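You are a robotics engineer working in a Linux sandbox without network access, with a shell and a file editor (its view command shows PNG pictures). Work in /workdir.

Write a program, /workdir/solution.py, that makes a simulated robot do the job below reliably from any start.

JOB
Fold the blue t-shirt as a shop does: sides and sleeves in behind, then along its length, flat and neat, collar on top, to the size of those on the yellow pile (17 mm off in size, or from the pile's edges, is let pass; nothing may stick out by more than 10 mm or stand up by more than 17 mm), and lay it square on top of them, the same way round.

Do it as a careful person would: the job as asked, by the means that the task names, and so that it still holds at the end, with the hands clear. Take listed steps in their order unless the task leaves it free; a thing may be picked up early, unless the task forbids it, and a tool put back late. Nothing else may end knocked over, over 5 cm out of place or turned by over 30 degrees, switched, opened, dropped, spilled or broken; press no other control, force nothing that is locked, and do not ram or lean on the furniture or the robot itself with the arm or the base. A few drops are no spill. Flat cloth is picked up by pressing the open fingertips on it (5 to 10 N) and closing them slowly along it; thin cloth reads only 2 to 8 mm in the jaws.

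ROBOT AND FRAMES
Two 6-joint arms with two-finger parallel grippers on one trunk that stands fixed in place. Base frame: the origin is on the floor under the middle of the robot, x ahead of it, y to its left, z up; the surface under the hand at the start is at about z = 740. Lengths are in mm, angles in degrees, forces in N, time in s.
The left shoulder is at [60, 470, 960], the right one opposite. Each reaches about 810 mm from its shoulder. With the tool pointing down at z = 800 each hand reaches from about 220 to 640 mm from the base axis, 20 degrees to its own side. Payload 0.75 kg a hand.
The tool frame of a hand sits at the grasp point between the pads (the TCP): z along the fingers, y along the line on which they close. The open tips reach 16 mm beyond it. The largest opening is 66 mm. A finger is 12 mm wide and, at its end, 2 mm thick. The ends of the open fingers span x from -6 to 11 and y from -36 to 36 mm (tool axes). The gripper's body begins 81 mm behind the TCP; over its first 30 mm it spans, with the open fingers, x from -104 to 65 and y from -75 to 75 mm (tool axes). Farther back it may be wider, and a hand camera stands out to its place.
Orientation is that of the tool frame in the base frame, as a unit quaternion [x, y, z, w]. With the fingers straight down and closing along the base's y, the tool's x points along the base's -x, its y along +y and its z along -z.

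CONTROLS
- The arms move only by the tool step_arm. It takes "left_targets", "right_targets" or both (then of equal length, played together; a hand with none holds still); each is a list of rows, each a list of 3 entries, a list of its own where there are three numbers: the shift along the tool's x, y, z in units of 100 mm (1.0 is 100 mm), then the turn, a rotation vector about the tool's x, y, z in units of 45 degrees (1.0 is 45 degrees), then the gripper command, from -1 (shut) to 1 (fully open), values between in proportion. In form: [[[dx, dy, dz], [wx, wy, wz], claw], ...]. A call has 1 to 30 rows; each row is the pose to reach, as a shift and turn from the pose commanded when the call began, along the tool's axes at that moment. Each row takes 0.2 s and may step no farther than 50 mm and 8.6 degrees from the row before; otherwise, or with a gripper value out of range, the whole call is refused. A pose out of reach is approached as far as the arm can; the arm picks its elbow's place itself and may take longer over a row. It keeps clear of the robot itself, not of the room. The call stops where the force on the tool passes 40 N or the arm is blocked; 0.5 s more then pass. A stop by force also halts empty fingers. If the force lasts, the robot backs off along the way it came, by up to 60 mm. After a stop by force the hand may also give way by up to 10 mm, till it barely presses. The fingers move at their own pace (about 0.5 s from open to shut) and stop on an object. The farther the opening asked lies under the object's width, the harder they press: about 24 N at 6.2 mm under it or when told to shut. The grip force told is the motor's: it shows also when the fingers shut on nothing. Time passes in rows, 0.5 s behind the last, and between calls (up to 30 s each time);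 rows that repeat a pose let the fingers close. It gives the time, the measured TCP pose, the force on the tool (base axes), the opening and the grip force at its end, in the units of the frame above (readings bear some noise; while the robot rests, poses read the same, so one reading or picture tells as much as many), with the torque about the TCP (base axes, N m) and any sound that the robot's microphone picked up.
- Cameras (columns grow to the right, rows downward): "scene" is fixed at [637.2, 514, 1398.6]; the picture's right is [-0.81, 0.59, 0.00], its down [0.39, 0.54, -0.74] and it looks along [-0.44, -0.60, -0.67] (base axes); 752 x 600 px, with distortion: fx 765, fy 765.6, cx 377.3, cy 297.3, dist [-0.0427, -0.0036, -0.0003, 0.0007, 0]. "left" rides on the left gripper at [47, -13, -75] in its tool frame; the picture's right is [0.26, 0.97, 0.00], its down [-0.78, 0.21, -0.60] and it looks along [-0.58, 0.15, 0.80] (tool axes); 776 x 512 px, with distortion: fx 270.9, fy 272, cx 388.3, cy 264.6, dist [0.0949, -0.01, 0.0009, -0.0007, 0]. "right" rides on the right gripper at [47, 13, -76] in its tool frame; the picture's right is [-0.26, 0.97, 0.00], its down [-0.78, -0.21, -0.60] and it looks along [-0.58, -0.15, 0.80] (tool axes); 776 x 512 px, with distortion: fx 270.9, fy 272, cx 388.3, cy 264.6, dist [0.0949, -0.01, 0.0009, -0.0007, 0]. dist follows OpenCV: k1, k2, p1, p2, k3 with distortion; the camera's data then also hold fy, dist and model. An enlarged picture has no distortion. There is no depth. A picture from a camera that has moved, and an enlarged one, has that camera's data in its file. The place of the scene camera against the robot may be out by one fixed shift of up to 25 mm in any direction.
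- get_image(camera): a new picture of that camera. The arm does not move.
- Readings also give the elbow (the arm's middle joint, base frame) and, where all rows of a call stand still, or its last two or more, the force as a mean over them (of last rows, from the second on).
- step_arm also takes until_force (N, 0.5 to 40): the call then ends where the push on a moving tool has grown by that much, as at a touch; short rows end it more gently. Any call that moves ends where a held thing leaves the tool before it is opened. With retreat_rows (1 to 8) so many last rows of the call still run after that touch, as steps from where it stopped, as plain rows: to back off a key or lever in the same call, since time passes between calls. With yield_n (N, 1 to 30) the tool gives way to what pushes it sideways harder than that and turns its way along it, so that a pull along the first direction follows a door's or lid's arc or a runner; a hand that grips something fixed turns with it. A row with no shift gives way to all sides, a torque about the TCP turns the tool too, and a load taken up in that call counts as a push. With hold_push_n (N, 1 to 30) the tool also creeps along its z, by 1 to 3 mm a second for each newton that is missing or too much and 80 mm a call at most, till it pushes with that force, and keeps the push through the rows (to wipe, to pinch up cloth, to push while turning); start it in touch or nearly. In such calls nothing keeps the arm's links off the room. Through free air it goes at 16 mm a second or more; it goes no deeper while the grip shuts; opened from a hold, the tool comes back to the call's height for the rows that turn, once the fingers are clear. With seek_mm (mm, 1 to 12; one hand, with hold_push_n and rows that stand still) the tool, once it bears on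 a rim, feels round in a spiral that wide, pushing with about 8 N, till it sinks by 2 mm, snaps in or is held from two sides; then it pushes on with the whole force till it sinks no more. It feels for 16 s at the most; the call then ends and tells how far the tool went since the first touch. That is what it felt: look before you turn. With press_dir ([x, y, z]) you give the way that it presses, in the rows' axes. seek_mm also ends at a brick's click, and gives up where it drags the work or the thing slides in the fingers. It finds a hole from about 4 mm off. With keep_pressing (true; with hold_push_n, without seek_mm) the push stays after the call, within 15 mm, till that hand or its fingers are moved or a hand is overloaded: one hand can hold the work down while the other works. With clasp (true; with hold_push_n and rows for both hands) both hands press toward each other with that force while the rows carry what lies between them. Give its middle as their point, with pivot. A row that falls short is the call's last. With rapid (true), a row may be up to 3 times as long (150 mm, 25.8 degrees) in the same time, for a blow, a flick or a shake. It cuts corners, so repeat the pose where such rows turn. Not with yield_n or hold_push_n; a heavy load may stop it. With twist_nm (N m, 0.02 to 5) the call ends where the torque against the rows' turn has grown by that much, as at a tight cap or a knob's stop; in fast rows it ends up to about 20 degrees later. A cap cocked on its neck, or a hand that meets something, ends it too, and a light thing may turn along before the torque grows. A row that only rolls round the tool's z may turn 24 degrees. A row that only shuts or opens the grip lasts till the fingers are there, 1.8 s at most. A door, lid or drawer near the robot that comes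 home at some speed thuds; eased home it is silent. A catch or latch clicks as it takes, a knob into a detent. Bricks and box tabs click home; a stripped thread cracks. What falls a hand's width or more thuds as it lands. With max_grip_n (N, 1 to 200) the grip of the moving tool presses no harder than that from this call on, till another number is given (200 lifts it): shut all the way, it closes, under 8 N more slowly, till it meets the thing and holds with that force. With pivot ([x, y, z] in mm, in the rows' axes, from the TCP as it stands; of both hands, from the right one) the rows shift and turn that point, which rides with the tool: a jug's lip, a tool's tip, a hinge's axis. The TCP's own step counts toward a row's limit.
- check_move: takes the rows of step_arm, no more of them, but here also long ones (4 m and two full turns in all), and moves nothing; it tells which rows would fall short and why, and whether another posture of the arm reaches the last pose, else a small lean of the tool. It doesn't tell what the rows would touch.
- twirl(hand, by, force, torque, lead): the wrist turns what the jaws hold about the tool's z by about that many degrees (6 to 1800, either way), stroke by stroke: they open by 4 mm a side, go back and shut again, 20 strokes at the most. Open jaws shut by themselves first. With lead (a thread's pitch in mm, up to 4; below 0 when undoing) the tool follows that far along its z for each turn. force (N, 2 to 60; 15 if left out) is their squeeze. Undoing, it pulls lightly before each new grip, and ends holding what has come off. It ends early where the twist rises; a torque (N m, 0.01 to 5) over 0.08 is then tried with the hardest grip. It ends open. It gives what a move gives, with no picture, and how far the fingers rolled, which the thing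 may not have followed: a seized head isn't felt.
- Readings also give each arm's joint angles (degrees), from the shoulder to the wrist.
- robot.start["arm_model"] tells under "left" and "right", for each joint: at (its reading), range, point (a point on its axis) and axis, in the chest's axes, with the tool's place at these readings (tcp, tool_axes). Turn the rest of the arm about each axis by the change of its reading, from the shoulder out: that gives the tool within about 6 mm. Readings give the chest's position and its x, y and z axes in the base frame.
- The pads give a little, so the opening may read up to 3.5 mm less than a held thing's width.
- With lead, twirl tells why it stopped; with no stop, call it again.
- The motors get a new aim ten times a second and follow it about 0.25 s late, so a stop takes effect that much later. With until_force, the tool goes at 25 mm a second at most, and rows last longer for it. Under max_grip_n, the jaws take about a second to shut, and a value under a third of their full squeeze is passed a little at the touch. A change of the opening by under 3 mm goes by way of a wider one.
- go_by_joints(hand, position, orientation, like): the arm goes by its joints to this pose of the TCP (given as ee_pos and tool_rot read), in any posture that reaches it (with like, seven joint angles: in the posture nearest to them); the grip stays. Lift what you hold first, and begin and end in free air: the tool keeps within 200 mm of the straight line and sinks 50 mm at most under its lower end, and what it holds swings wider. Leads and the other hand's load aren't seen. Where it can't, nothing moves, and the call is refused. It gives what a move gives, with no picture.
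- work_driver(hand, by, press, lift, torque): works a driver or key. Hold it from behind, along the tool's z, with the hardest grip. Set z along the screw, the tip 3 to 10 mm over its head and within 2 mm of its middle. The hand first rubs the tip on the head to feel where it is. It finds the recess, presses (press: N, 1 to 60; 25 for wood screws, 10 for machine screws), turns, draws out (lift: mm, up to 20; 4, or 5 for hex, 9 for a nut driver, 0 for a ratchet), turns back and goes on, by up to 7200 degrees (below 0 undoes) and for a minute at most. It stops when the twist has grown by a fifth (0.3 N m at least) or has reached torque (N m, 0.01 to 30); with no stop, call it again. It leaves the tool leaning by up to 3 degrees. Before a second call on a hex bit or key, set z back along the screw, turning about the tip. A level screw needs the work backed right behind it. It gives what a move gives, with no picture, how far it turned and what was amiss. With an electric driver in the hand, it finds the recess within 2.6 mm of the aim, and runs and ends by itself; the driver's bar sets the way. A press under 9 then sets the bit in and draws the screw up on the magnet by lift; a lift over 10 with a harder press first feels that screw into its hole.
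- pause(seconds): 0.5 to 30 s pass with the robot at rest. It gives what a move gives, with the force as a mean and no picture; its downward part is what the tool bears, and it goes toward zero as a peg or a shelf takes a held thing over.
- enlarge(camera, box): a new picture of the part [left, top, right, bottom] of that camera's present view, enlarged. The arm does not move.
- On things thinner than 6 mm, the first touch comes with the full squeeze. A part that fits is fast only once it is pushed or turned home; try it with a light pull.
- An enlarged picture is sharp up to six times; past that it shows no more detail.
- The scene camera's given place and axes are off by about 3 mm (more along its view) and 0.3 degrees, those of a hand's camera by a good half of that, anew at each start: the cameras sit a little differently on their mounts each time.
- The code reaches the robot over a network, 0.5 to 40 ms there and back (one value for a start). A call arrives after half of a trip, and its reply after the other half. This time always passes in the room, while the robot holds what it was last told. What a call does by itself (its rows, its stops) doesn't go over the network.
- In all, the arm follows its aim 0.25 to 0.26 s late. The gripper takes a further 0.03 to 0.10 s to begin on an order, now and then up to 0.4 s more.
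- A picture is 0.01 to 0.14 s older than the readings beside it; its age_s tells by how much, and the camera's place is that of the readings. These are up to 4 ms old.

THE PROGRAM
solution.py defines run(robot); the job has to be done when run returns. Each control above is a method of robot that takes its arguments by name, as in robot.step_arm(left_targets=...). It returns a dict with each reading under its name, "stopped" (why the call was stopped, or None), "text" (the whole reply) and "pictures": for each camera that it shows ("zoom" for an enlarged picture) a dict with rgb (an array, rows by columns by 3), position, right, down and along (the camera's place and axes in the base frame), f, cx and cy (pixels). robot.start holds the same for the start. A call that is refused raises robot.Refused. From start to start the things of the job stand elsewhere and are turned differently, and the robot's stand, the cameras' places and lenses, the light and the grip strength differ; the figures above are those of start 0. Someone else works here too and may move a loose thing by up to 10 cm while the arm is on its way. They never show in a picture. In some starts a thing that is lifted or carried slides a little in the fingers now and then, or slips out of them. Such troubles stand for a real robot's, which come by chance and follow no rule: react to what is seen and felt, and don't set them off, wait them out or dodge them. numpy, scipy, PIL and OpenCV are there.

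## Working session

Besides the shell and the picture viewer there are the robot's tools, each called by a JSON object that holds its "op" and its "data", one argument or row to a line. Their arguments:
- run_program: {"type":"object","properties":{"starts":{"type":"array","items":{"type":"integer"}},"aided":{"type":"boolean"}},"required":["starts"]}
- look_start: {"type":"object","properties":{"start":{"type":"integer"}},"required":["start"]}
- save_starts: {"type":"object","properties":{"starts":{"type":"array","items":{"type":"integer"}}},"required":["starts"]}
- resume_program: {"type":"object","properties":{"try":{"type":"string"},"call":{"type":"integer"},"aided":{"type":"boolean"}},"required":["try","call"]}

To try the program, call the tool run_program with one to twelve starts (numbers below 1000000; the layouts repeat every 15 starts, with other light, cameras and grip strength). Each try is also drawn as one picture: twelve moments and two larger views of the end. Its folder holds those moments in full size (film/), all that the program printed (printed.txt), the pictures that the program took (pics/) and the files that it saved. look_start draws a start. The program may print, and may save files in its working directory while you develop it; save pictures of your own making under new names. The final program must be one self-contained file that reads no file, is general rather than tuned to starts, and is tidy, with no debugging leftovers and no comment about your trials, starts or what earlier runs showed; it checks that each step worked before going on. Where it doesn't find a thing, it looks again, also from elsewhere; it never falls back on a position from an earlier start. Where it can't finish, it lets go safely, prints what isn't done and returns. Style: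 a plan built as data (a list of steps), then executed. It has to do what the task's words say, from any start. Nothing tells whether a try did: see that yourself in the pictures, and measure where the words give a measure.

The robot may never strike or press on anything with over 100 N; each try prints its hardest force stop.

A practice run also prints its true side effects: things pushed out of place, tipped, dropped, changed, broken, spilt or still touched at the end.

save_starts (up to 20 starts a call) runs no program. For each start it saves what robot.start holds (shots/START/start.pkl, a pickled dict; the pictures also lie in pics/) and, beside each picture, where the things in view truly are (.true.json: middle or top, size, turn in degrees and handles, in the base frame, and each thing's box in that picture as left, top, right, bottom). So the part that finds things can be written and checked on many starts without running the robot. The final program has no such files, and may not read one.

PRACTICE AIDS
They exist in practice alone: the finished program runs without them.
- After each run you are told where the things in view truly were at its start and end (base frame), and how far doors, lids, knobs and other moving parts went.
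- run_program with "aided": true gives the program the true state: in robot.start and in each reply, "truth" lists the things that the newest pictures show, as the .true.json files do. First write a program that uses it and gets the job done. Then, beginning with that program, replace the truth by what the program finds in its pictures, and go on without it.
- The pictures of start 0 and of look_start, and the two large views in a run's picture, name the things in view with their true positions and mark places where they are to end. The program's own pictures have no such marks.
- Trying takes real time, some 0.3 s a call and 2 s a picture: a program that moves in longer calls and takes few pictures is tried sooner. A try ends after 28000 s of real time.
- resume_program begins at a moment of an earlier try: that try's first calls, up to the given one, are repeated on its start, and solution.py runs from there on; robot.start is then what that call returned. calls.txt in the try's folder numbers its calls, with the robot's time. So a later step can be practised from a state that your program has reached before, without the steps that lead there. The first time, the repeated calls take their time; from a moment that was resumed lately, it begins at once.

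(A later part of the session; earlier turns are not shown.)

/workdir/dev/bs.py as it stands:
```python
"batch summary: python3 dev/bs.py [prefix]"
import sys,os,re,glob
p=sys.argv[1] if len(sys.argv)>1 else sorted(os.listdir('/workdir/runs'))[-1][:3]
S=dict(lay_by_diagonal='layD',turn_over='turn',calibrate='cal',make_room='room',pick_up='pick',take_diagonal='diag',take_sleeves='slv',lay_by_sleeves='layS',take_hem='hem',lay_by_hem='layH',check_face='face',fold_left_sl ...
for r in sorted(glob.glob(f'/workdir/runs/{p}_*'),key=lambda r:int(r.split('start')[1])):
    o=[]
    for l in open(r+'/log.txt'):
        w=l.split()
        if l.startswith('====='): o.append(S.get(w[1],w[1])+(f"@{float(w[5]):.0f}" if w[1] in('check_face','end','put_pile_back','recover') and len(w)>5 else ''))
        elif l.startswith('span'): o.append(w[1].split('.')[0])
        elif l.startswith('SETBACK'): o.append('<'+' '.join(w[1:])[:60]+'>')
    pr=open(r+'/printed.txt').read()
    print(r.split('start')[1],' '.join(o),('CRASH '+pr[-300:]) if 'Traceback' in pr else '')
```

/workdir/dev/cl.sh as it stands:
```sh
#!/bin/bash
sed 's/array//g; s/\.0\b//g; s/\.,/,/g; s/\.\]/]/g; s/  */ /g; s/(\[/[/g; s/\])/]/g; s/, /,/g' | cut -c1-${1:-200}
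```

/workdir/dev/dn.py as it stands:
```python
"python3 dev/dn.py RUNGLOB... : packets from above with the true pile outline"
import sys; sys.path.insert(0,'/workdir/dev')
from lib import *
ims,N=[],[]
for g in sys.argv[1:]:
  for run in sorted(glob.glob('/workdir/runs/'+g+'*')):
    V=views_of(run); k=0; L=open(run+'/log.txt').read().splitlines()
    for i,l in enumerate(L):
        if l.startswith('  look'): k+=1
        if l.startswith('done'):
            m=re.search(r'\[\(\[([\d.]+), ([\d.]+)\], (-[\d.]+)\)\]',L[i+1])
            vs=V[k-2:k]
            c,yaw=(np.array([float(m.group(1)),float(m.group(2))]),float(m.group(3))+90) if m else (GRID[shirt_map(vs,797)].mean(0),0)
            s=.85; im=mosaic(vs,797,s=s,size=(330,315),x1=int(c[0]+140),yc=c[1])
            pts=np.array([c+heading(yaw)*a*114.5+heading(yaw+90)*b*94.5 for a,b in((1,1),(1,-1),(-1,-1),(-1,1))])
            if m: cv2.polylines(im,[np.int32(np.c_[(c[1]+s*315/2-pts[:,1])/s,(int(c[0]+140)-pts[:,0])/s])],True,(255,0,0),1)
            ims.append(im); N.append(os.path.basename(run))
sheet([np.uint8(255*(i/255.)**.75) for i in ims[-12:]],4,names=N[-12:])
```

```bash
cd /workdir && ls runs | cut -d_ -f1 | uniq -c | awk '$1>3' | tr '\n' ';'; echo; for p in $(ls runs | cut -d_ -f1 | uniq -c | awk '$1>3{print $2}'); do for r in runs/${p}_*; do echo -n "$(basename $r) $(grep -o 't=[0-9.]* r=[0-9]*' $r/log.txt 2>/dev/null| tail -1) $(stat -c %y $r/log.txt 2>/dev/null| cut -c12-19); "; done; echo; done
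```

```text
      4 004;      4 006;      4 007;     12 081;      4 101;      6 105;      6 106;      6 107;
004_start0  ; 004_start1  ; 004_start14  ; 004_start7  ; 
006_start0  17:44:14; 006_start1  17:44:16; 006_start14  17:43:57; 006_start6  17:43:46; 
007_start0  17:52:25; 007_start1  17:47:51; 007_start14  17:52:33; 007_start7  17:52:09; 
081_start15 t=437.6 r=2809 05:25:27; 081_start16 t=286.2 r=1440 05:03:14; 081_start17 t=87.5 r=128 04:41:23; 081_start18 t=368.3 r=2064 05:13:41; 081_start19 t=308.2 r=1486 05:03:41; 081_start20 t=90.5 r=121 04:40:46; 081_start21 t=305.3 r=1761 05:08:41; 081_start23 t=465.4 r=2874 05:26:33; 081_start25 t=92.0 r=132 04:41:23; 081_start26 t=90.2 r=128 04:40:46; 081_start27 t=446.0 r=2857 05:26:49; 081_start28 t=419.5 r=2600 05:22:04; 
101_start30 t=73.5 r=175 08:55:47; 101_start34 t=521.9 r=1605 09:19:37; 101_start38 t=538.1 r=1671 09:20:42; 101_start42 t=524.7 r=1637 09:20:07; 
105_start45 t=301.3 r=986 10:55:20; 105_start47 t=285.2 r=874 10:53:25; 105_start48 t=267.7 r=768 10:51:41; 105_start50 t=285.0 r=753 10:51:27; 105_start56 t=371.2 r=1208 10:59:01; 105_start58 t=529.6 r=1457 11:03:11; 
106_start60 t=276.1 r=1173 11:38:25; 106_start62 t=287.1 r=931 11:34:23; 106_start63 t=513.3 r=1804 11:48:58; 106_start65 t=369.9 r=1131 11:37:42; 106_start71 t=311.1 r=1204 11:38:57; 106_start73 t=428.6 r=1327 11:41:01; 
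107_start75 t=412.0 r=1404 12:26:12; 107_start77 t=250.7 r=945 12:18:28; 107_start81 t=454.6 r=1456 12:27:04; 107_start85 t=244.7 r=899 12:17:47; 107_start86 t=253.7 r=974 12:19:03; 107_start88 t=469.8 r=1438 12:26:46; 
```

{"op": "run_program", "data": {
  "starts": [92,93,94,100,101,104],
  "aided": true
}}

```text
start 92: the program ran to its end; ended at 447 s after 292 calls; force stops 0; side effects: none; picture: runs/114_start92/film.png
truly, at the start (base frame, mm): blue t-shirt middle [495.0, -80.0, 768.0], its own corners (two of the hem, then the upper outer ends) [[566.0, -112.0, 742.0], [470.0, -114.0, 741.0], [529.0, 0.0, 741.0], [531.0, -46.0, 776.0]], the middle of its top edge [519.0, -42.0, 769.0], 22% lying open; folded yellow t-shirt middle [524.0, 155.0, 771.0], turned -79.0 degrees; folded yellow t-shirt middle [534.0, 167.0, 750.0], turned -82.0 degrees
truly, at the end (base frame, mm): blue t-shirt middle [518.0, 155.0, 795.0], its own corners (two of the hem, then the upper outer ends) [[608.0, 188.0, 793.0], [590.0, 87.0, 791.0], [584.0, 86.0, 794.0], [579.0, 176.0, 795.0]], the middle of its top edge [628.0, 153.0, 783.0], 29% lying open; folded yellow t-shirt middle [515.0, 160.0, 771.0], turned -93.0 degrees; folded yellow t-shirt middle [516.0, 157.0, 750.0], turned -93.0 degrees
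truly, parts that move: door lever turns from 0 (shut) to 40 (open) degrees: -0 at the start, -0 to -0 on the way, -0 at the end; brown carton left wall turns from 90 (shut) to 0 (open) degrees: 2 at the start, 2 to 2 on the way, 2 at the end; brown carton left top flap turns from 90 (shut) to 0 (open) degrees: 0 at the start, 0 to 0 on the way, 0 at the end; brown carton left bottom flap turns from 90 (shut) to 0 (open) degrees: 0 at the start, 0 to 0 on the way, 0 at the end; brown carton front top flap turns from 90 (shut) to 0 (open) degrees: 0 at the start, 0 to 0 on the way, 0 at the end; brown carton front bottom flap turns from 90 (shut) to 0 (open) degrees: 0 at the start, 0 to 0 on the way, 0 at the end; light switch rocker turns from -7 (shut) to 7 (open) degrees: 7 at the start, 7 to 7 on the way, 7 at the end
Not done: the folded shirt lies on the pile, but does not match its edges.

start 93: the program ran to its end; ended at 363 s after 243 calls; force stops 0; side effects: none; picture: runs/114_start93/film.png
truly, at the start (base frame, mm): blue t-shirt middle [310.0, 41.0, 768.0], its own corners (two of the hem, then the upper outer ends) [[369.0, -10.0, 742.0], [276.0, 15.0, 741.0], [365.0, 108.0, 741.0], [354.0, 63.0, 776.0]], the middle of its top edge [343.0, 70.0, 769.0], 22% lying open; folded yellow t-shirt middle [398.0, 260.0, 771.0], turned -103.0 degrees; folded yellow t-shirt middle [407.0, 259.0, 750.0], turned -105.0 degrees
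truly, at the end (base frame, mm): blue t-shirt middle [402.0, 273.0, 796.0], its own corners (two of the hem, then the upper outer ends) [[490.0, 367.0, 791.0], [485.0, 237.0, 783.0], [480.0, 229.0, 793.0], [452.0, 285.0, 789.0]], the middle of its top edge [512.0, 294.0, 782.0], 29% lying open; folded yellow t-shirt middle [400.0, 267.0, 771.0], turned -87.0 degrees; folded yellow t-shirt middle [414.0, 262.0, 750.0], turned -89.0 degrees; red tape gun middle [489.0, -356.0, 769.0], turned 10.0 degrees; brown carton left wall middle [295.0, -505.0, 749.0], turned to 2.0 degrees (shut 90.0, open 0.0); brown carton left top flap middle [385.0, -505.0, 749.0], turned to 0.0 degrees (shut 90.0, open 0.0); brown carton left bottom flap middle [205.0, -505.0, 749.0], turned to 0.0 degrees (shut 90.0, open 0.0); brown carton middle [295.0, -540.0, 742.0], turned -90.0 degrees; brown carton front top flap middle [389.0, -540.0, 742.0], turned to 0.0 degrees (shut 90.0, open 0.0); brown carton front bottom flap middle [201.0, -540.0, 742.0], turned to 0.0 degrees (shut 90.0, open 0.0)
truly, parts that move: brown carton left wall turns from 90 (shut) to 0 (open) degrees: 2 at the start, 2 to 2 on the way, 2 at the end; brown carton left top flap turns from 90 (shut) to 0 (open) degrees: 0 at the start, 0 to 0 on the way, 0 at the end; brown carton left bottom flap turns from 90 (shut) to 0 (open) degrees: 0 at the start, 0 to 0 on the way, 0 at the end; brown carton front top flap turns from 90 (shut) to 0 (open) degrees: 0 at the start, 0 to 0 on the way, 0 at the end; brown carton front bottom flap turns from 90 (shut) to 0 (open) degrees: 0 at the start, 0 to 0 on the way, 0 at the end; door lever turns from 0 (shut) to 40 (open) degrees: -0 at the start, -0 to -0 on the way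, -0 at the end; light switch rocker turns from -7 (shut) to 7 (open) degrees: 7 at the start, 7 to 7 on the way, 7 at the end; brown carton back wall turns from 90 (shut) to 0 (open) degrees: 178 at the start, 178 to 178 on the way, 178 at the end
Not done: the folded shirt lies on the pile, but does not match its edges.

start 94: the program ran to its end; ended at 361 s after 239 calls; force stops 0; side effects: none; picture: runs/114_start94/film.png
truly, at the start (base frame, mm): blue t-shirt middle [434.0, -18.0, 768.0], its own corners (two of the hem, then the upper outer ends) [[471.0, -86.0, 742.0], [394.0, -29.0, 741.0], [511.0, 24.0, 741.0], [484.0, -13.0, 777.0]], the middle of its top edge [476.0, -2.0, 769.0], 22% lying open; folded yellow t-shirt middle [451.0, 189.0, 771.0], turned -83.0 degrees; folded yellow t-shirt middle [463.0, 199.0, 750.0], turned -85.0 degrees; red tape gun middle [539.0, -406.0, 769.0], turned 10.0 degrees
truly, at the end (base frame, mm): blue t-shirt middle [447.0, 218.0, 796.0], its own corners (two of the hem, then the upper outer ends) [[538.0, 271.0, 790.0], [529.0, 159.0, 787.0], [486.0, 196.0, 803.0], [517.0, 235.0, 793.0]], the middle of its top edge [558.0, 201.0, 781.0], 30% lying open; folded yellow t-shirt middle [444.0, 205.0, 771.0], turned -90.0 degrees; folded yellow t-shirt middle [444.0, 204.0, 750.0], turned -88.0 degrees; red tape gun middle [539.0, -406.0, 769.0], turned 10.0 degrees; brown carton left wall middle [345.0, -555.0, 749.0], turned to 2.0 degrees (shut 90.0, open 0.0); brown carton left bottom flap middle [255.0, -555.0, 749.0], turned to 0.0 degrees (shut 90.0, open 0.0); brown carton left top flap middle [435.0, -555.0, 749.0], turned to 0.0 degrees (shut 90.0, open 0.0)
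truly, parts that move: brown carton left wall turns from 90 (shut) to 0 (open) degrees: 2 at the start, 2 to 2 on the way, 2 at the end; brown carton left bottom flap turns from 90 (shut) to 0 (open) degrees: 0 at the start, 0 to 0 on the way, 0 at the end; brown carton left top flap turns from 90 (shut) to 0 (open) degrees: 0 at the start, 0 to 0 on the way, 0 at the end; door lever turns from 0 (shut) to 40 (open) degrees: -0 at the start, -0 to -0 on the way, -0 at the end; brown carton front top flap turns from 90 (shut) to 0 (open) degrees: 0 at the start, 0 to 0 on the way, 0 at the end; brown carton front bottom flap turns from 90 (shut) to 0 (open) degrees: 0 at the start, 0 to 0 on the way, 0 at the end; light switch rocker turns from -7 (shut) to 7 (open) degrees: 7 at the start, 7 to 7 on the way, 7 at the end
Not done: the folded shirt lies on the pile, but does not match its edges.

start 100: the program ran to its end; ended at 413 s after 265 calls; force stops 0; side effects: none; picture: runs/114_start100/film.png
truly, at the start (base frame, mm): blue t-shirt middle [436.0, -150.0, 768.0], its own corners (two of the hem, then the upper outer ends) [[478.0, -216.0, 742.0], [396.0, -165.0, 741.0], [508.0, -102.0, 741.0], [485.0, -142.0, 776.0]], the middle of its top edge [476.0, -131.0, 769.0], 22% lying open; folded yellow t-shirt middle [384.0, 95.0, 771.0], turned -91.0 degrees; folded yellow t-shirt middle [394.0, 97.0, 750.0], turned -94.0 degrees; red tape gun middle [539.0, -506.0, 769.0], turned 10.0 degrees
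truly, at the end (base frame, mm): blue t-shirt middle [398.0, 120.0, 794.0], its own corners (two of the hem, then the upper outer ends) [[492.0, 192.0, 789.0], [479.0, 15.0, 782.0], [477.0, 103.0, 786.0], [431.0, 125.0, 787.0]], the middle of its top edge [506.0, 133.0, 782.0], 31% lying open; folded yellow t-shirt middle [391.0, 107.0, 771.0], turned -91.0 degrees; folded yellow t-shirt middle [400.0, 112.0, 750.0], turned -92.0 degrees; red tape gun middle [539.0, -506.0, 769.0], turned 10.0 degrees
truly, parts that move: brown carton left wall turns from 90 (shut) to 0 (open) degrees: 2 at the start, 2 to 2 on the way, 2 at the end; door lever turns from 0 (shut) to 40 (open) degrees: -0 at the start, -0 to -0 on the way, -0 at the end; brown carton left top flap turns from 90 (shut) to 0 (open) degrees: 0 at the start, 0 to 0 on the way, 0 at the end; light switch rocker turns from -7 (shut) to 7 (open) degrees: 7 at the start, 7 to 7 on the way, 7 at the end; brown carton front top flap turns from 90 (shut) to 0 (open) degrees: 0 at the start, 0 to 0 on the way, 0 at the end; brown carton left bottom flap turns from 90 (shut) to 0 (open) degrees: 0 at the start, 0 to 0 on the way, 0 at the end; brown carton front bottom flap turns from 90 (shut) to 0 (open) degrees: 0 at the start, 0 to 0 on the way, 0 at the end
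Not done: the folded shirt lies on the pile, but does not match its edges.

start 101: the program ran to its end; ended at 367 s after 256 calls; force stops 0; side effects: tee pile was pushed out of place; boat tee is still touched; picture: runs/114_start101/film.png
truly, at the start (base frame, mm): blue t-shirt middle [532.0, -141.0, 768.0], its own corners (two of the hem, then the upper outer ends) [[594.0, -188.0, 742.0], [500.0, -169.0, 741.0], [583.0, -71.0, 741.0], [575.0, -116.0, 776.0]], the middle of its top edge [563.0, -110.0, 769.0], 22% lying open; folded yellow t-shirt middle [426.0, 100.0, 771.0], turned -81.0 degrees; folded yellow t-shirt middle [438.0, 111.0, 750.0], turned -84.0 degrees
truly, at the end (base frame, mm): blue t-shirt middle [477.0, -74.0, 1077.0], its own corners (two of the hem, then the upper outer ends) [[446.0, -28.0, 987.0], [493.0, 126.0, 1206.0], [467.0, 27.0, 875.0], [458.0, -273.0, 1204.0]], the middle of its top edge [469.0, -202.0, 986.0], 22% lying open; folded yellow t-shirt middle [447.0, 204.0, 771.0], turned -89.0 degrees
truly, parts that move: brown carton left bottom flap turns from 90 (shut) to 0 (open) degrees: 0 at the start, 0 to 0 on the way, 0 at the end; brown carton left wall turns from 90 (shut) to 0 (open) degrees: 2 at the start, 2 to 2 on the way, 2 at the end; light switch rocker turns from -7 (shut) to 7 (open) degrees: 7 at the start, 7 to 7 on the way, 7 at the end; brown carton front bottom flap turns from 90 (shut) to 0 (open) degrees: 0 at the start, 0 to 0 on the way, 0 at the end; brown carton left top flap turns from 90 (shut) to 0 (open) degrees: 0 at the start, 0 to 0 on the way, 0 at the end; brown carton front top flap turns from 90 (shut) to 0 (open) degrees: 0 at the start, 0 to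 0 on the way, 0 at the end
Could not hold it by a hem corner and the opposite sleeve: a move was stopped.

start 104: the program ran to its end; ended at 540 s after 365 calls; force stops 0; side effects: tee pile was pushed out of place; boat tee is still touched; picture: runs/114_start104/film.png
truly, at the start (base frame, mm): blue t-shirt middle [447.0, 142.0, 768.0], its own corners (two of the hem, then the upper outer ends) [[498.0, 83.0, 742.0], [410.0, 122.0, 741.0], [512.0, 200.0, 741.0], [495.0, 158.0, 776.0]], the middle of its top edge [485.0, 166.0, 769.0], 22% lying open; folded yellow t-shirt middle [429.0, 345.0, 771.0], turned -98.0 degrees; folded yellow t-shirt middle [439.0, 341.0, 750.0], turned -101.0 degrees; red tape gun middle [589.0, -256.0, 769.0], turned 10.0 degrees; brown carton left bottom flap middle [305.0, -405.0, 749.0], turned to 0.0 degrees (shut 90.0, open 0.0); brown carton left wall middle [395.0, -405.0, 749.0], turned to 2.0 degrees (shut 90.0, open 0.0); brown carton left top flap middle [485.0, -405.0, 749.0], turned to 0.0 degrees (shut 90.0, open 0.0); brown carton front bottom flap middle [301.0, -440.0, 742.0], turned to 0.0 degrees (shut 90.0, open 0.0); brown carton middle [395.0, -440.0, 742.0], turned -90.0 degrees
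truly, at the end (base frame, mm): blue t-shirt middle [487.0, 10.0, 1109.0], its own corners (two of the hem, then the upper outer ends) [[482.0, -181.0, 1196.0], [477.0, -178.0, 1037.0], [491.0, 143.0, 993.0], [484.0, 74.0, 996.0]], the middle of its top edge [465.0, 186.0, 1212.0], 26% lying open
truly, parts that move: brown carton left bottom flap turns from 90 (shut) to 0 (open) degrees: 0 at the start, 0 to 0 on the way, 0 at the end; brown carton left wall turns from 90 (shut) to 0 (open) degrees: 2 at the start, 2 to 2 on the way, 2 at the end; brown carton left top flap turns from 90 (shut) to 0 (open) degrees: 0 at the start, 0 to 0 on the way, 0 at the end; brown carton front bottom flap turns from 90 (shut) to 0 (open) degrees: 0 at the start, 0 to 0 on the way, 0 at the end; brown carton front top flap turns from 90 (shut) to 0 (open) degrees: 0 at the start, 0 to 0 on the way, 0 at the end; brown carton back wall turns from 90 (shut) to 0 (open) degrees: 178 at the start, 178 to 178 on the way, 178 at the end; brown carton back top flap turns from 90 (shut) to 0 (open) degrees: 0 at the start, 0 to 0 on the way, 0 at the end; brown carton back bottom flap turns from 90 (shut) to 0 (open) degrees: 0 at the start, 0 to 0 on the way, 0 at the end
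Could not hold it by both hem corners: a move was stopped.
Could not check that it lies square on the pile: forced.
```

```bash
cd /workdir; python3 dev/bs.py; for r in runs/114_*; do echo $r; grep -h '^done\|^neat\|^half\|STOP' $r/log.txt | dev/cl.sh 170; grep '^peek done' $r/log.txt | sed 's/.*\], \([0-9.]*\)\] \[(.*/top \1/'; grep '^flat' $r/log.txt | tail -1 | python3 -c "
import sys,re
for l in sys.stdin:
    a=re.findall(r'\[([^\]]*)\]',l); L=eval('['+a[1]+']'); R=eval('['+a[2]+']'); print('      strip',[x-y for x,y in zip(L,R)])"; done; python3 dev/dn.py 114
```

```text
92 cal room pick diag 344 None 499 layD slv diag 457 layD slv layS hem turn lay_flat check_flat tuck_right check_right tuck_left check_strip draw lay check_packet back@409 end@447 
93 cal room pick diag None 377 412 454 layD slv layS hem turn lay_flat check_flat tuck_right check_right tuck_left check_strip draw lay check_packet back@343 end@363 
94 cal room pick diag 226 455 layD slv layS hem turn lay_flat check_flat tuck_right check_right tuck_left check_strip draw lay check_packet back@344 end@361 
100 cal room pick diag 357 413 476 layD slv layS hem turn hem turn lay_flat check_flat tuck_right check_right tuck_left check_strip draw lay check_packet back@392 end@412 
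101 cal room pick diag 344 447 layD slv layS hem turn hem turn lay_flat check_flat hem turn lay_flat check_flat room pick diag 376 413 <a move was stopped> room pick diag 472 layD 
104 cal room pick diag 340 425 layD slv layS hem <a move was stopped> diag 474 None 437 layD slv layS hem turn lay_flat check_flat tuck_right check_right tuck_left check_strip draw lay check_packet <forced> room pick diag 324 331 425 layD 
runs/114_start100
STOP None ["left hand out of reach,approached as far as the arm can: row 1 (row 1: the arm would meet the robot's body; short by 4 mm and 0 degrees)"]
STOP None ["left hand out of reach,approached as far as the arm can: row 1 (row 1: the arm would meet the robot's body; short by 4 mm and 0 degrees)"]
STOP None ["left hand out of reach,approached as far as the arm can: row 1 (row 1: the arm would meet the robot's body; short by 4 mm and 0 degrees)"]
STOP None ["left hand out of reach,approached as far as the arm can: row 1 (row 1: the arm would meet the robot's body; short by 4 mm and 0 degrees)"]
STOP None ["left hand out of reach,approached as far as the arm can: row 1 (row 1: the arm would meet the robot's body; short by 4 mm and 0 degrees)"]
STOP None ["left hand out of reach,approached as far as the arm can: row 1 (row 1: the arm would meet the robot's body; short by 4 mm and 0 degrees)"]
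STOP None ["left hand out of reach,approached as far as the arm can: row 1 (row 1: the arm would meet the robot's body; short by 4 mm and 0 degrees)"]
STOP None ["left hand out of reach,approached as far as the arm can: row 1 (row 1: the arm would meet the robot's body; short by 4 mm and 0 degrees)"]
STOP None ["left hand out of reach,approached as far as the arm can: row 1 (row 1: the arm would meet the robot's body; short by 4 mm and 0 degrees)"]
half 47.4 4.5
done [7.4 4.8] [237.6 227.9] far,left,near,right [ 7. 24.3 -3.2 14.2] widths [180,192,206,218,224,180]
neat False 792 1.9 4.4
top 817.0
      strip [162, 165, 166, 166, 162, 162, 164, 166]
runs/114_start101
STOP stopped in row 4 (right hand): the held thing left the tool; the commanded pose is now the measured one ['stopped in row 4 (right hand): the held thing left the tool
STOP stopped in row 7 (right hand): the held thing left the tool; the commanded pose is now the measured one ['stopped in row 7 (right hand): the held thing left the tool
      strip [321, 318, 318, 322, 341, 346, 315]
runs/114_start104
STOP stopped in row 5 (right hand): the held thing left the tool; the commanded pose is now the measured one ['stopped in row 5 (right hand): the held thing left the tool
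STOP None ["right hand out of reach,approached as far as the arm can: row 5 (row 5: the arm would meet the robot's body; short by 4 mm and 0 degrees)"]
STOP None ["right hand out of reach,approached as far as the arm can: row 1 (row 1: the arm would meet the robot's body; short by 4 mm and 0 degrees)"]
STOP None ["right hand out of reach,approached as far as the arm can: row 1 (row 1: the arm would meet the robot's body; short by 5 mm and 0 degrees)"]
STOP None ["right hand out of reach,approached as far as the arm can: row 1 (row 1: the arm would meet the robot's body; short by 4 mm and 0 degrees)"]
STOP None ["right hand out of reach,approached as far as the arm can: row 1 (row 1: the arm would meet the robot's body; short by 4 mm and 0 degrees)"]
STOP None ["right hand out of reach,approached as far as the arm can: row 1 (row 1: the arm would meet the robot's body; short by 4 mm and 0 degrees)"]
STOP None ["right hand out of reach,approached as far as the arm can: row 1 (row 1: the arm would meet the robot's body; short by 5 mm and 0 degrees)"]
STOP None ["right hand out of reach,approached as far as the arm can: row 1 (row 1: the arm would meet the robot's body; short by 4 mm and 0 degrees)"]
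STOP None ["right hand out of reach,approached as far as the arm can: row 1 (row 1: the arm would meet the robot's body; short by 4 mm and 0 degrees)"]
STOP None ["right hand out of reach,approached as far as the arm can: row 1 (row 1: the arm would meet the robot's body; short by 4 mm and 0 degrees)"]
half 48.3 -3.6
done [ 0. -6] [236. 218] far,left,near,right [ 0. 7. 4. 19] widths [164,176,192,204,212,188]
neat False 192 3 3.3
top 813.0
      strip [161, 164, 166, 168, 164, 163, 164, 164]
runs/114_start92
STOP None ['right hand out of reach,approached as far as the arm can: row 3 (row 3: the arm would meet the other arm; short by 13 mm and 0 degrees)']
STOP None ['right hand out of reach,approached as far as the arm can: row 5 (row 5: the arm would meet the other arm; short by 14 mm and 0 degrees)']
STOP None ['right hand out of reach,approached as far as the arm can: row 2 (row 2: the arm would meet the other arm; short by 11 mm and 1 degrees)']
half 42.5 -5.4
done [ -5.3 -11.2] [232.1 207.9] far,left,near,right [-7.1 -3.1 4.8 20.7] widths [164,174,182,192,204,156]
neat False 468 5.9 1.8
top 823.0
      strip [158, 162, 170, 174, 178, 180, 186, 192]
runs/114_start93
STOP None ['right hand out of reach,approached as far as the arm can: row 3 (row 3: the arm would meet the other arm; short by 12 mm and 0 degrees)']
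half 42.6 -0.7
done [5. 2] [234. 206] far,left,near,right [ 2.4 11. -4. 5. ] widths [154,174,184,196,202,146]
neat False 476 2.7 2.3
top 826.0
      strip [160, 164, 161, 160, 162, 164, 168, 174]
runs/114_start94
STOP None ['right hand out of reach,approached as far as the arm can: row 5 (row 5: the arm would meet the other arm; short by 4 mm and 0 degrees)']
half 40.2 1.2
STOP None ["right hand out of reach,approached as far as the arm can: row 13 (row 13: the arm can't take that pose from this posture; short by 4 mm and 3 degrees)"]
STOP None ['right hand out of reach,approached as far as the arm can: row 11 (row 11: the arm is stretched; short by 7 mm and 3 degrees)']
done [4.7 0.4] [233.3 218.6] far,left,near,right [ 5.6 14.4 -3.2 12.4] widths [175,186,196,203,214,166]
neat False 688 1.9 1.5
STOP None ["left hand out of reach,approached as far as the arm can: row 4 (row 4: the arm would meet the robot's body; short by 5 mm and 0 degrees)"]
top 824.0
      strip [154, 160, 164, 168, 174, 176, 181, 184]
```

View /workdir/view/a.png

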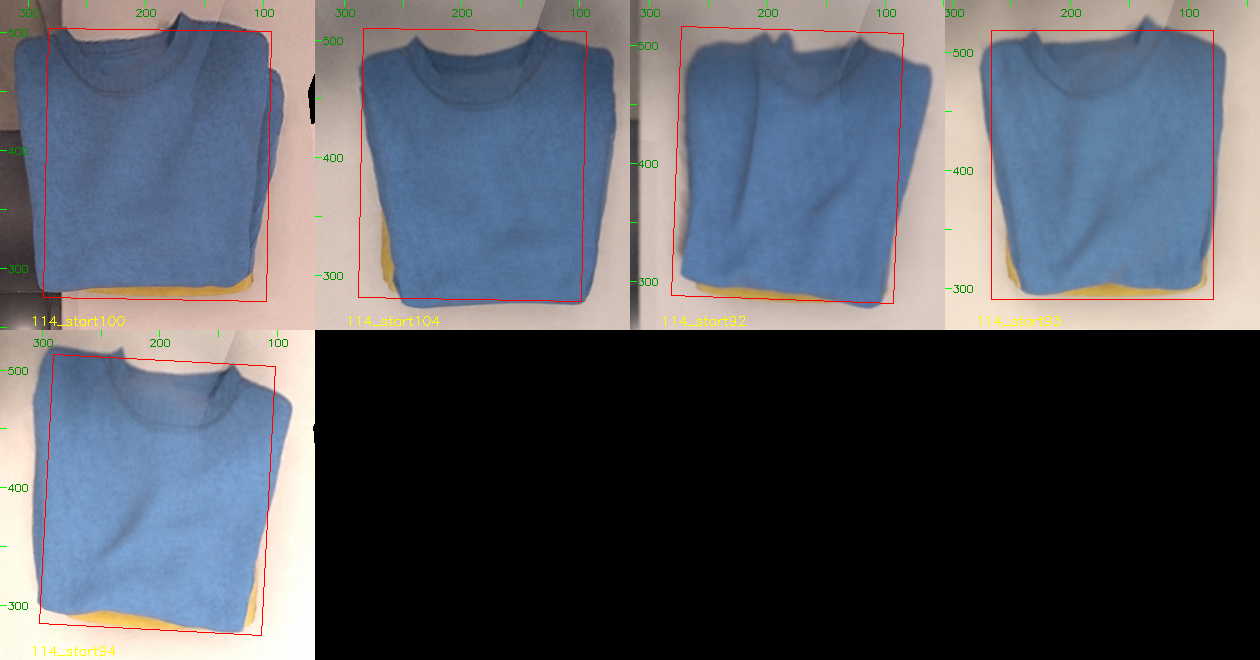

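```bash
cd /workdir; wc -l src/*.py; cat src/a_geometry.py | head -60; cat src/f_plan.py
```

```text
  226 src/a_geometry.py
  190 src/b_arms.py
  280 src/c_vision.py
  204 src/d_skills.py
  422 src/e_steps.py
  115 src/f_plan.py
 1437 total
"""Fold the blue t-shirt and lay it on the yellow pile. Lengths in mm, angles in degrees."""
import collections
import itertools
import re

import cv2
import numpy as np
from scipy import ndimage, stats
from scipy.spatial.transform import Rotation, Slerp
import json, pickle, time  #dbg
LOG = open('log.txt', 'w')  #dbg
np.set_printoptions(precision=1, suppress=True, linewidth=200)  #dbg
def log(*a): print(__import__('re').sub(r'(\.\d)\d+', r'\1', ' '.join(map(str, a)).replace('np.float64', '')) if a[0] != '  look' else ' '.join(map(str, a)), file=LOG, flush=True)  #dbg

HANDS = ("left", "right")
OTHER = {"left": "right", "right": "left"}
SIDE = {"left": 1, "right": -1}
SHOULDER = {hand: np.array([60.0, 470.0 * SIDE[hand], 960.0]) for hand in HANDS}
MIRROR = {"left": np.array([-1, 1, 1, -1, 1, -1]), "right": np.ones(6)}
UPPER_ARM, FOREARM, HAND_LENGTH, ELBOW_KINK = 305.9, 300.0, 199.7, 11.3
FINGERS_DOWN = np.diag([-1.0, 1.0, -1.0])
OPEN, SHUT = 66.0, 0.0
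GRIPPER_BODY = np.array([*itertools.product((-36, 36), (-76, 76), (-81, -111)),
                         *itertools.product((-104, 65), (-30, 30), (-81, -111))], float)
FINGERTIP, GRIP_DEPTH = 16.0, 12.0
PACKET = np.array([226.0, 186.0])
PILE_HEIGHT = 42.0
HEM_WIDTH, SHOULDER_WIDTH = 154.0, 180.0
GRABS = ((0, 6), (-36, 12), (25, 12), (-20, -12), (0, 26))
MOST_TRIES, MOST_STEPS, MOST_SECONDS = 3, 200, 2400
TABLE, STAND_FACE, STAND_TOP = 740.0, 190.0, 827.0
UP = np.array([0.0, 0.0, 1.0])


class Setback(Exception):
    """A step did not give what the next one needs."""


class OutOfReach(Setback):
    """The arm could not follow its rows."""


# ---------------------------------------------------------------- geometry

def wrap(angle, period=360):
    return (angle + period / 2) % period - period / 2


def heading(angle):
    return np.array([np.cos(np.radians(angle)), np.sin(np.radians(angle))])


def angle_of(vector):
    return float(np.degrees(np.arctan2(vector[1], vector[0])))


def length(vector):
    return float(np.linalg.norm(vector))



# ---------------------------------------------------------------- plan

# What is to be done, the step that does it, and the step to go back to if it fails with empty hands.
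PLAN = [
    ("find the joints' errors, the pile and the free part of the table", calibrate, calibrate),
    ("make room for folding", make_room, make_room),
    ("pick the shirt up", pick_up, make_room),
    ("hold it by a hem corner and the opposite sleeve", take_diagonal, make_room),
    ("lay the loose sleeve out", lay_by_diagonal, make_room),
    ("hold it by both sleeves", take_sleeves, make_room),
    ("spread the hem out", lay_by_sleeves, make_room),
    ("hold it by both hem corners", take_hem, make_room),
    ("turn its front up", turn_over, make_room),
    ("lay it flat", lay_flat, make_room),
    ("check that it lies flat", check_flat, make_room),
    ("fold the right side and sleeve in behind", tuck_right, check_flat),
    ("check the right side", check_right, make_room),
    ("fold the left side and sleeve in behind", tuck_left, check_right),
    ("check the width", check_strip, make_room),
    ("bring the pile within reach of both hands", draw_pile_near, check_strip),
    ("fold it along its length and lay it on the pile", lay_on_pile, check_strip),
    ("check that it lies square on the pile", check_packet, make_room),
    ("slide the pile back to its place", put_pile_back, put_pile_back),
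]
ACTIONS = [action for _, action, _ in PLAN]


def release(arms, hands):
    """Open the hands and take them to rest."""
    for hand in hands:
        arms.shift({hand: 0 * UP}, jaws=OPEN, rest=2)
        if arms.place(hand)[2] < 900:
            arms.trace([{hand: carrying(hand, at(arms.place(hand), 920), arms.aim(hand)[1])}])
    for hand in sorted(hands, key=lambda hand: -arms.place(hand)[0]):
        arms.swing({hand: rest_pose(hand)})


def recover(job, fallback):
    """After a setback: let go of the shirt, but for one hand, and give the step to go on with."""
    arms = job.arms
    holding = [hand for hand in HANDS if arms.holds(hand)][:1]
    release(arms, [hand for hand in HANDS if hand not in holding])
    if not holding:
        return fallback
    job.holder, job.held_by_tip = holding[0], False
    if job.pile.centre[1] > 235:
        lift(job, job.holder)
        return take_diagonal
    put_down(job)
    return make_room


def attempt(job, action):
    """Run one step and give the next, or None after the last."""
    index = ACTIONS.index(action)
    description, _, fallback = PLAN[index]
    try:
        return action(job) or (ACTIONS + [None])[index + 1]
    except Setback as setback:
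        print(f"Could not {description}: {setback}.")
        log('SETBACK', setback); peek(job.arms, 'setback')  #dbg
        job.setbacks = getattr(job, 'setbacks', 0) + 1  #dbg
        if job.setbacks > globals().get('SETBACKS', 0): raise SystemExit  #dbg
    for _ in range(MOST_TRIES):
        try:
            return recover(job, fallback)
        except Setback as setback:
            print(f"Could not get clear: {setback}.")
            log('SETBACK in recover', setback)  #dbg
    return fallback


def give_up(job):
    """Lay down what is held, restore the pile's place and park the hands."""
    holding = [hand for hand in HANDS if job.arms.holds(hand)]
    steps = [lambda: release(job.arms, holding[1:]), lambda: put_down(job)] if holding else []
    steps += [lambda: release(job.arms, HANDS)] + [lambda: put_pile_back(job)] * (job.pile_home is not None)
    job.holder = holding[0] if holding else None
    for step in steps:
        try:
            step()
        except Setback as setback:
            print(f"Could not tidy up: {setback}.")


def run(robot):
    job, action, tries = Job(robot), calibrate, collections.Counter()
    if 'RESUME' in globals(): action = ACTIONS[RESUME(job, ACTIONS)]  #dbg
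    for _ in range(MOST_STEPS):
        if action in (pick_up, take_diagonal):
            tries.clear()
        tries[action] += 1
        if tries[action] > MOST_TRIES:
            if action in (calibrate, make_room, put_pile_back):
                break
            action = make_room
        log('=====', action.__name__, 'call', robot._n, 't', job.arms.reading.get('time'))  #dbg
        pickle.dump(({k: (vars(v) if k in ('pile', 'shirt') and v else v) for k, v in vars(job).items() if k != 'arms'}, dict({k: getattr(job.arms, k) for k in ('zero', 'sent', 'planned', 'jaws')}, reading={k: v for k, v in job.arms.reading.items() if k != 'pictures'}), action.__name__), open('state_%d.pkl' % robot._n, 'wb'))  #dbg
        if action.__name__ in globals().get('STOP_AT', ()) or job.arms.reading.get('time', 0) > globals().get('T_MAX', {}).get(action.__name__, 1e9): return  #dbg
        action = attempt(job, action)
        if action is None or (action is pick_up and job.arms.reading["time"] > MOST_SECONDS):
            break
    log('===== end call', robot._n, 't', job.arms.reading.get('time'))  #dbg
    if action is not None:
        give_up(job)
        print("Not done: " + "; ".join(description for description, _, _ in PLAN[ACTIONS.index(action):]) + ".")
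    elif job.neat:
        print("The shirt lies folded on the pile.")
    else:
        print("Not done: the folded shirt lies on the pile, but does not match its edges.")
_run0 = run  #dbg
def run(robot):  #dbg
    try: _run0(robot)  #dbg
    except SystemExit: pass  #dbg
```

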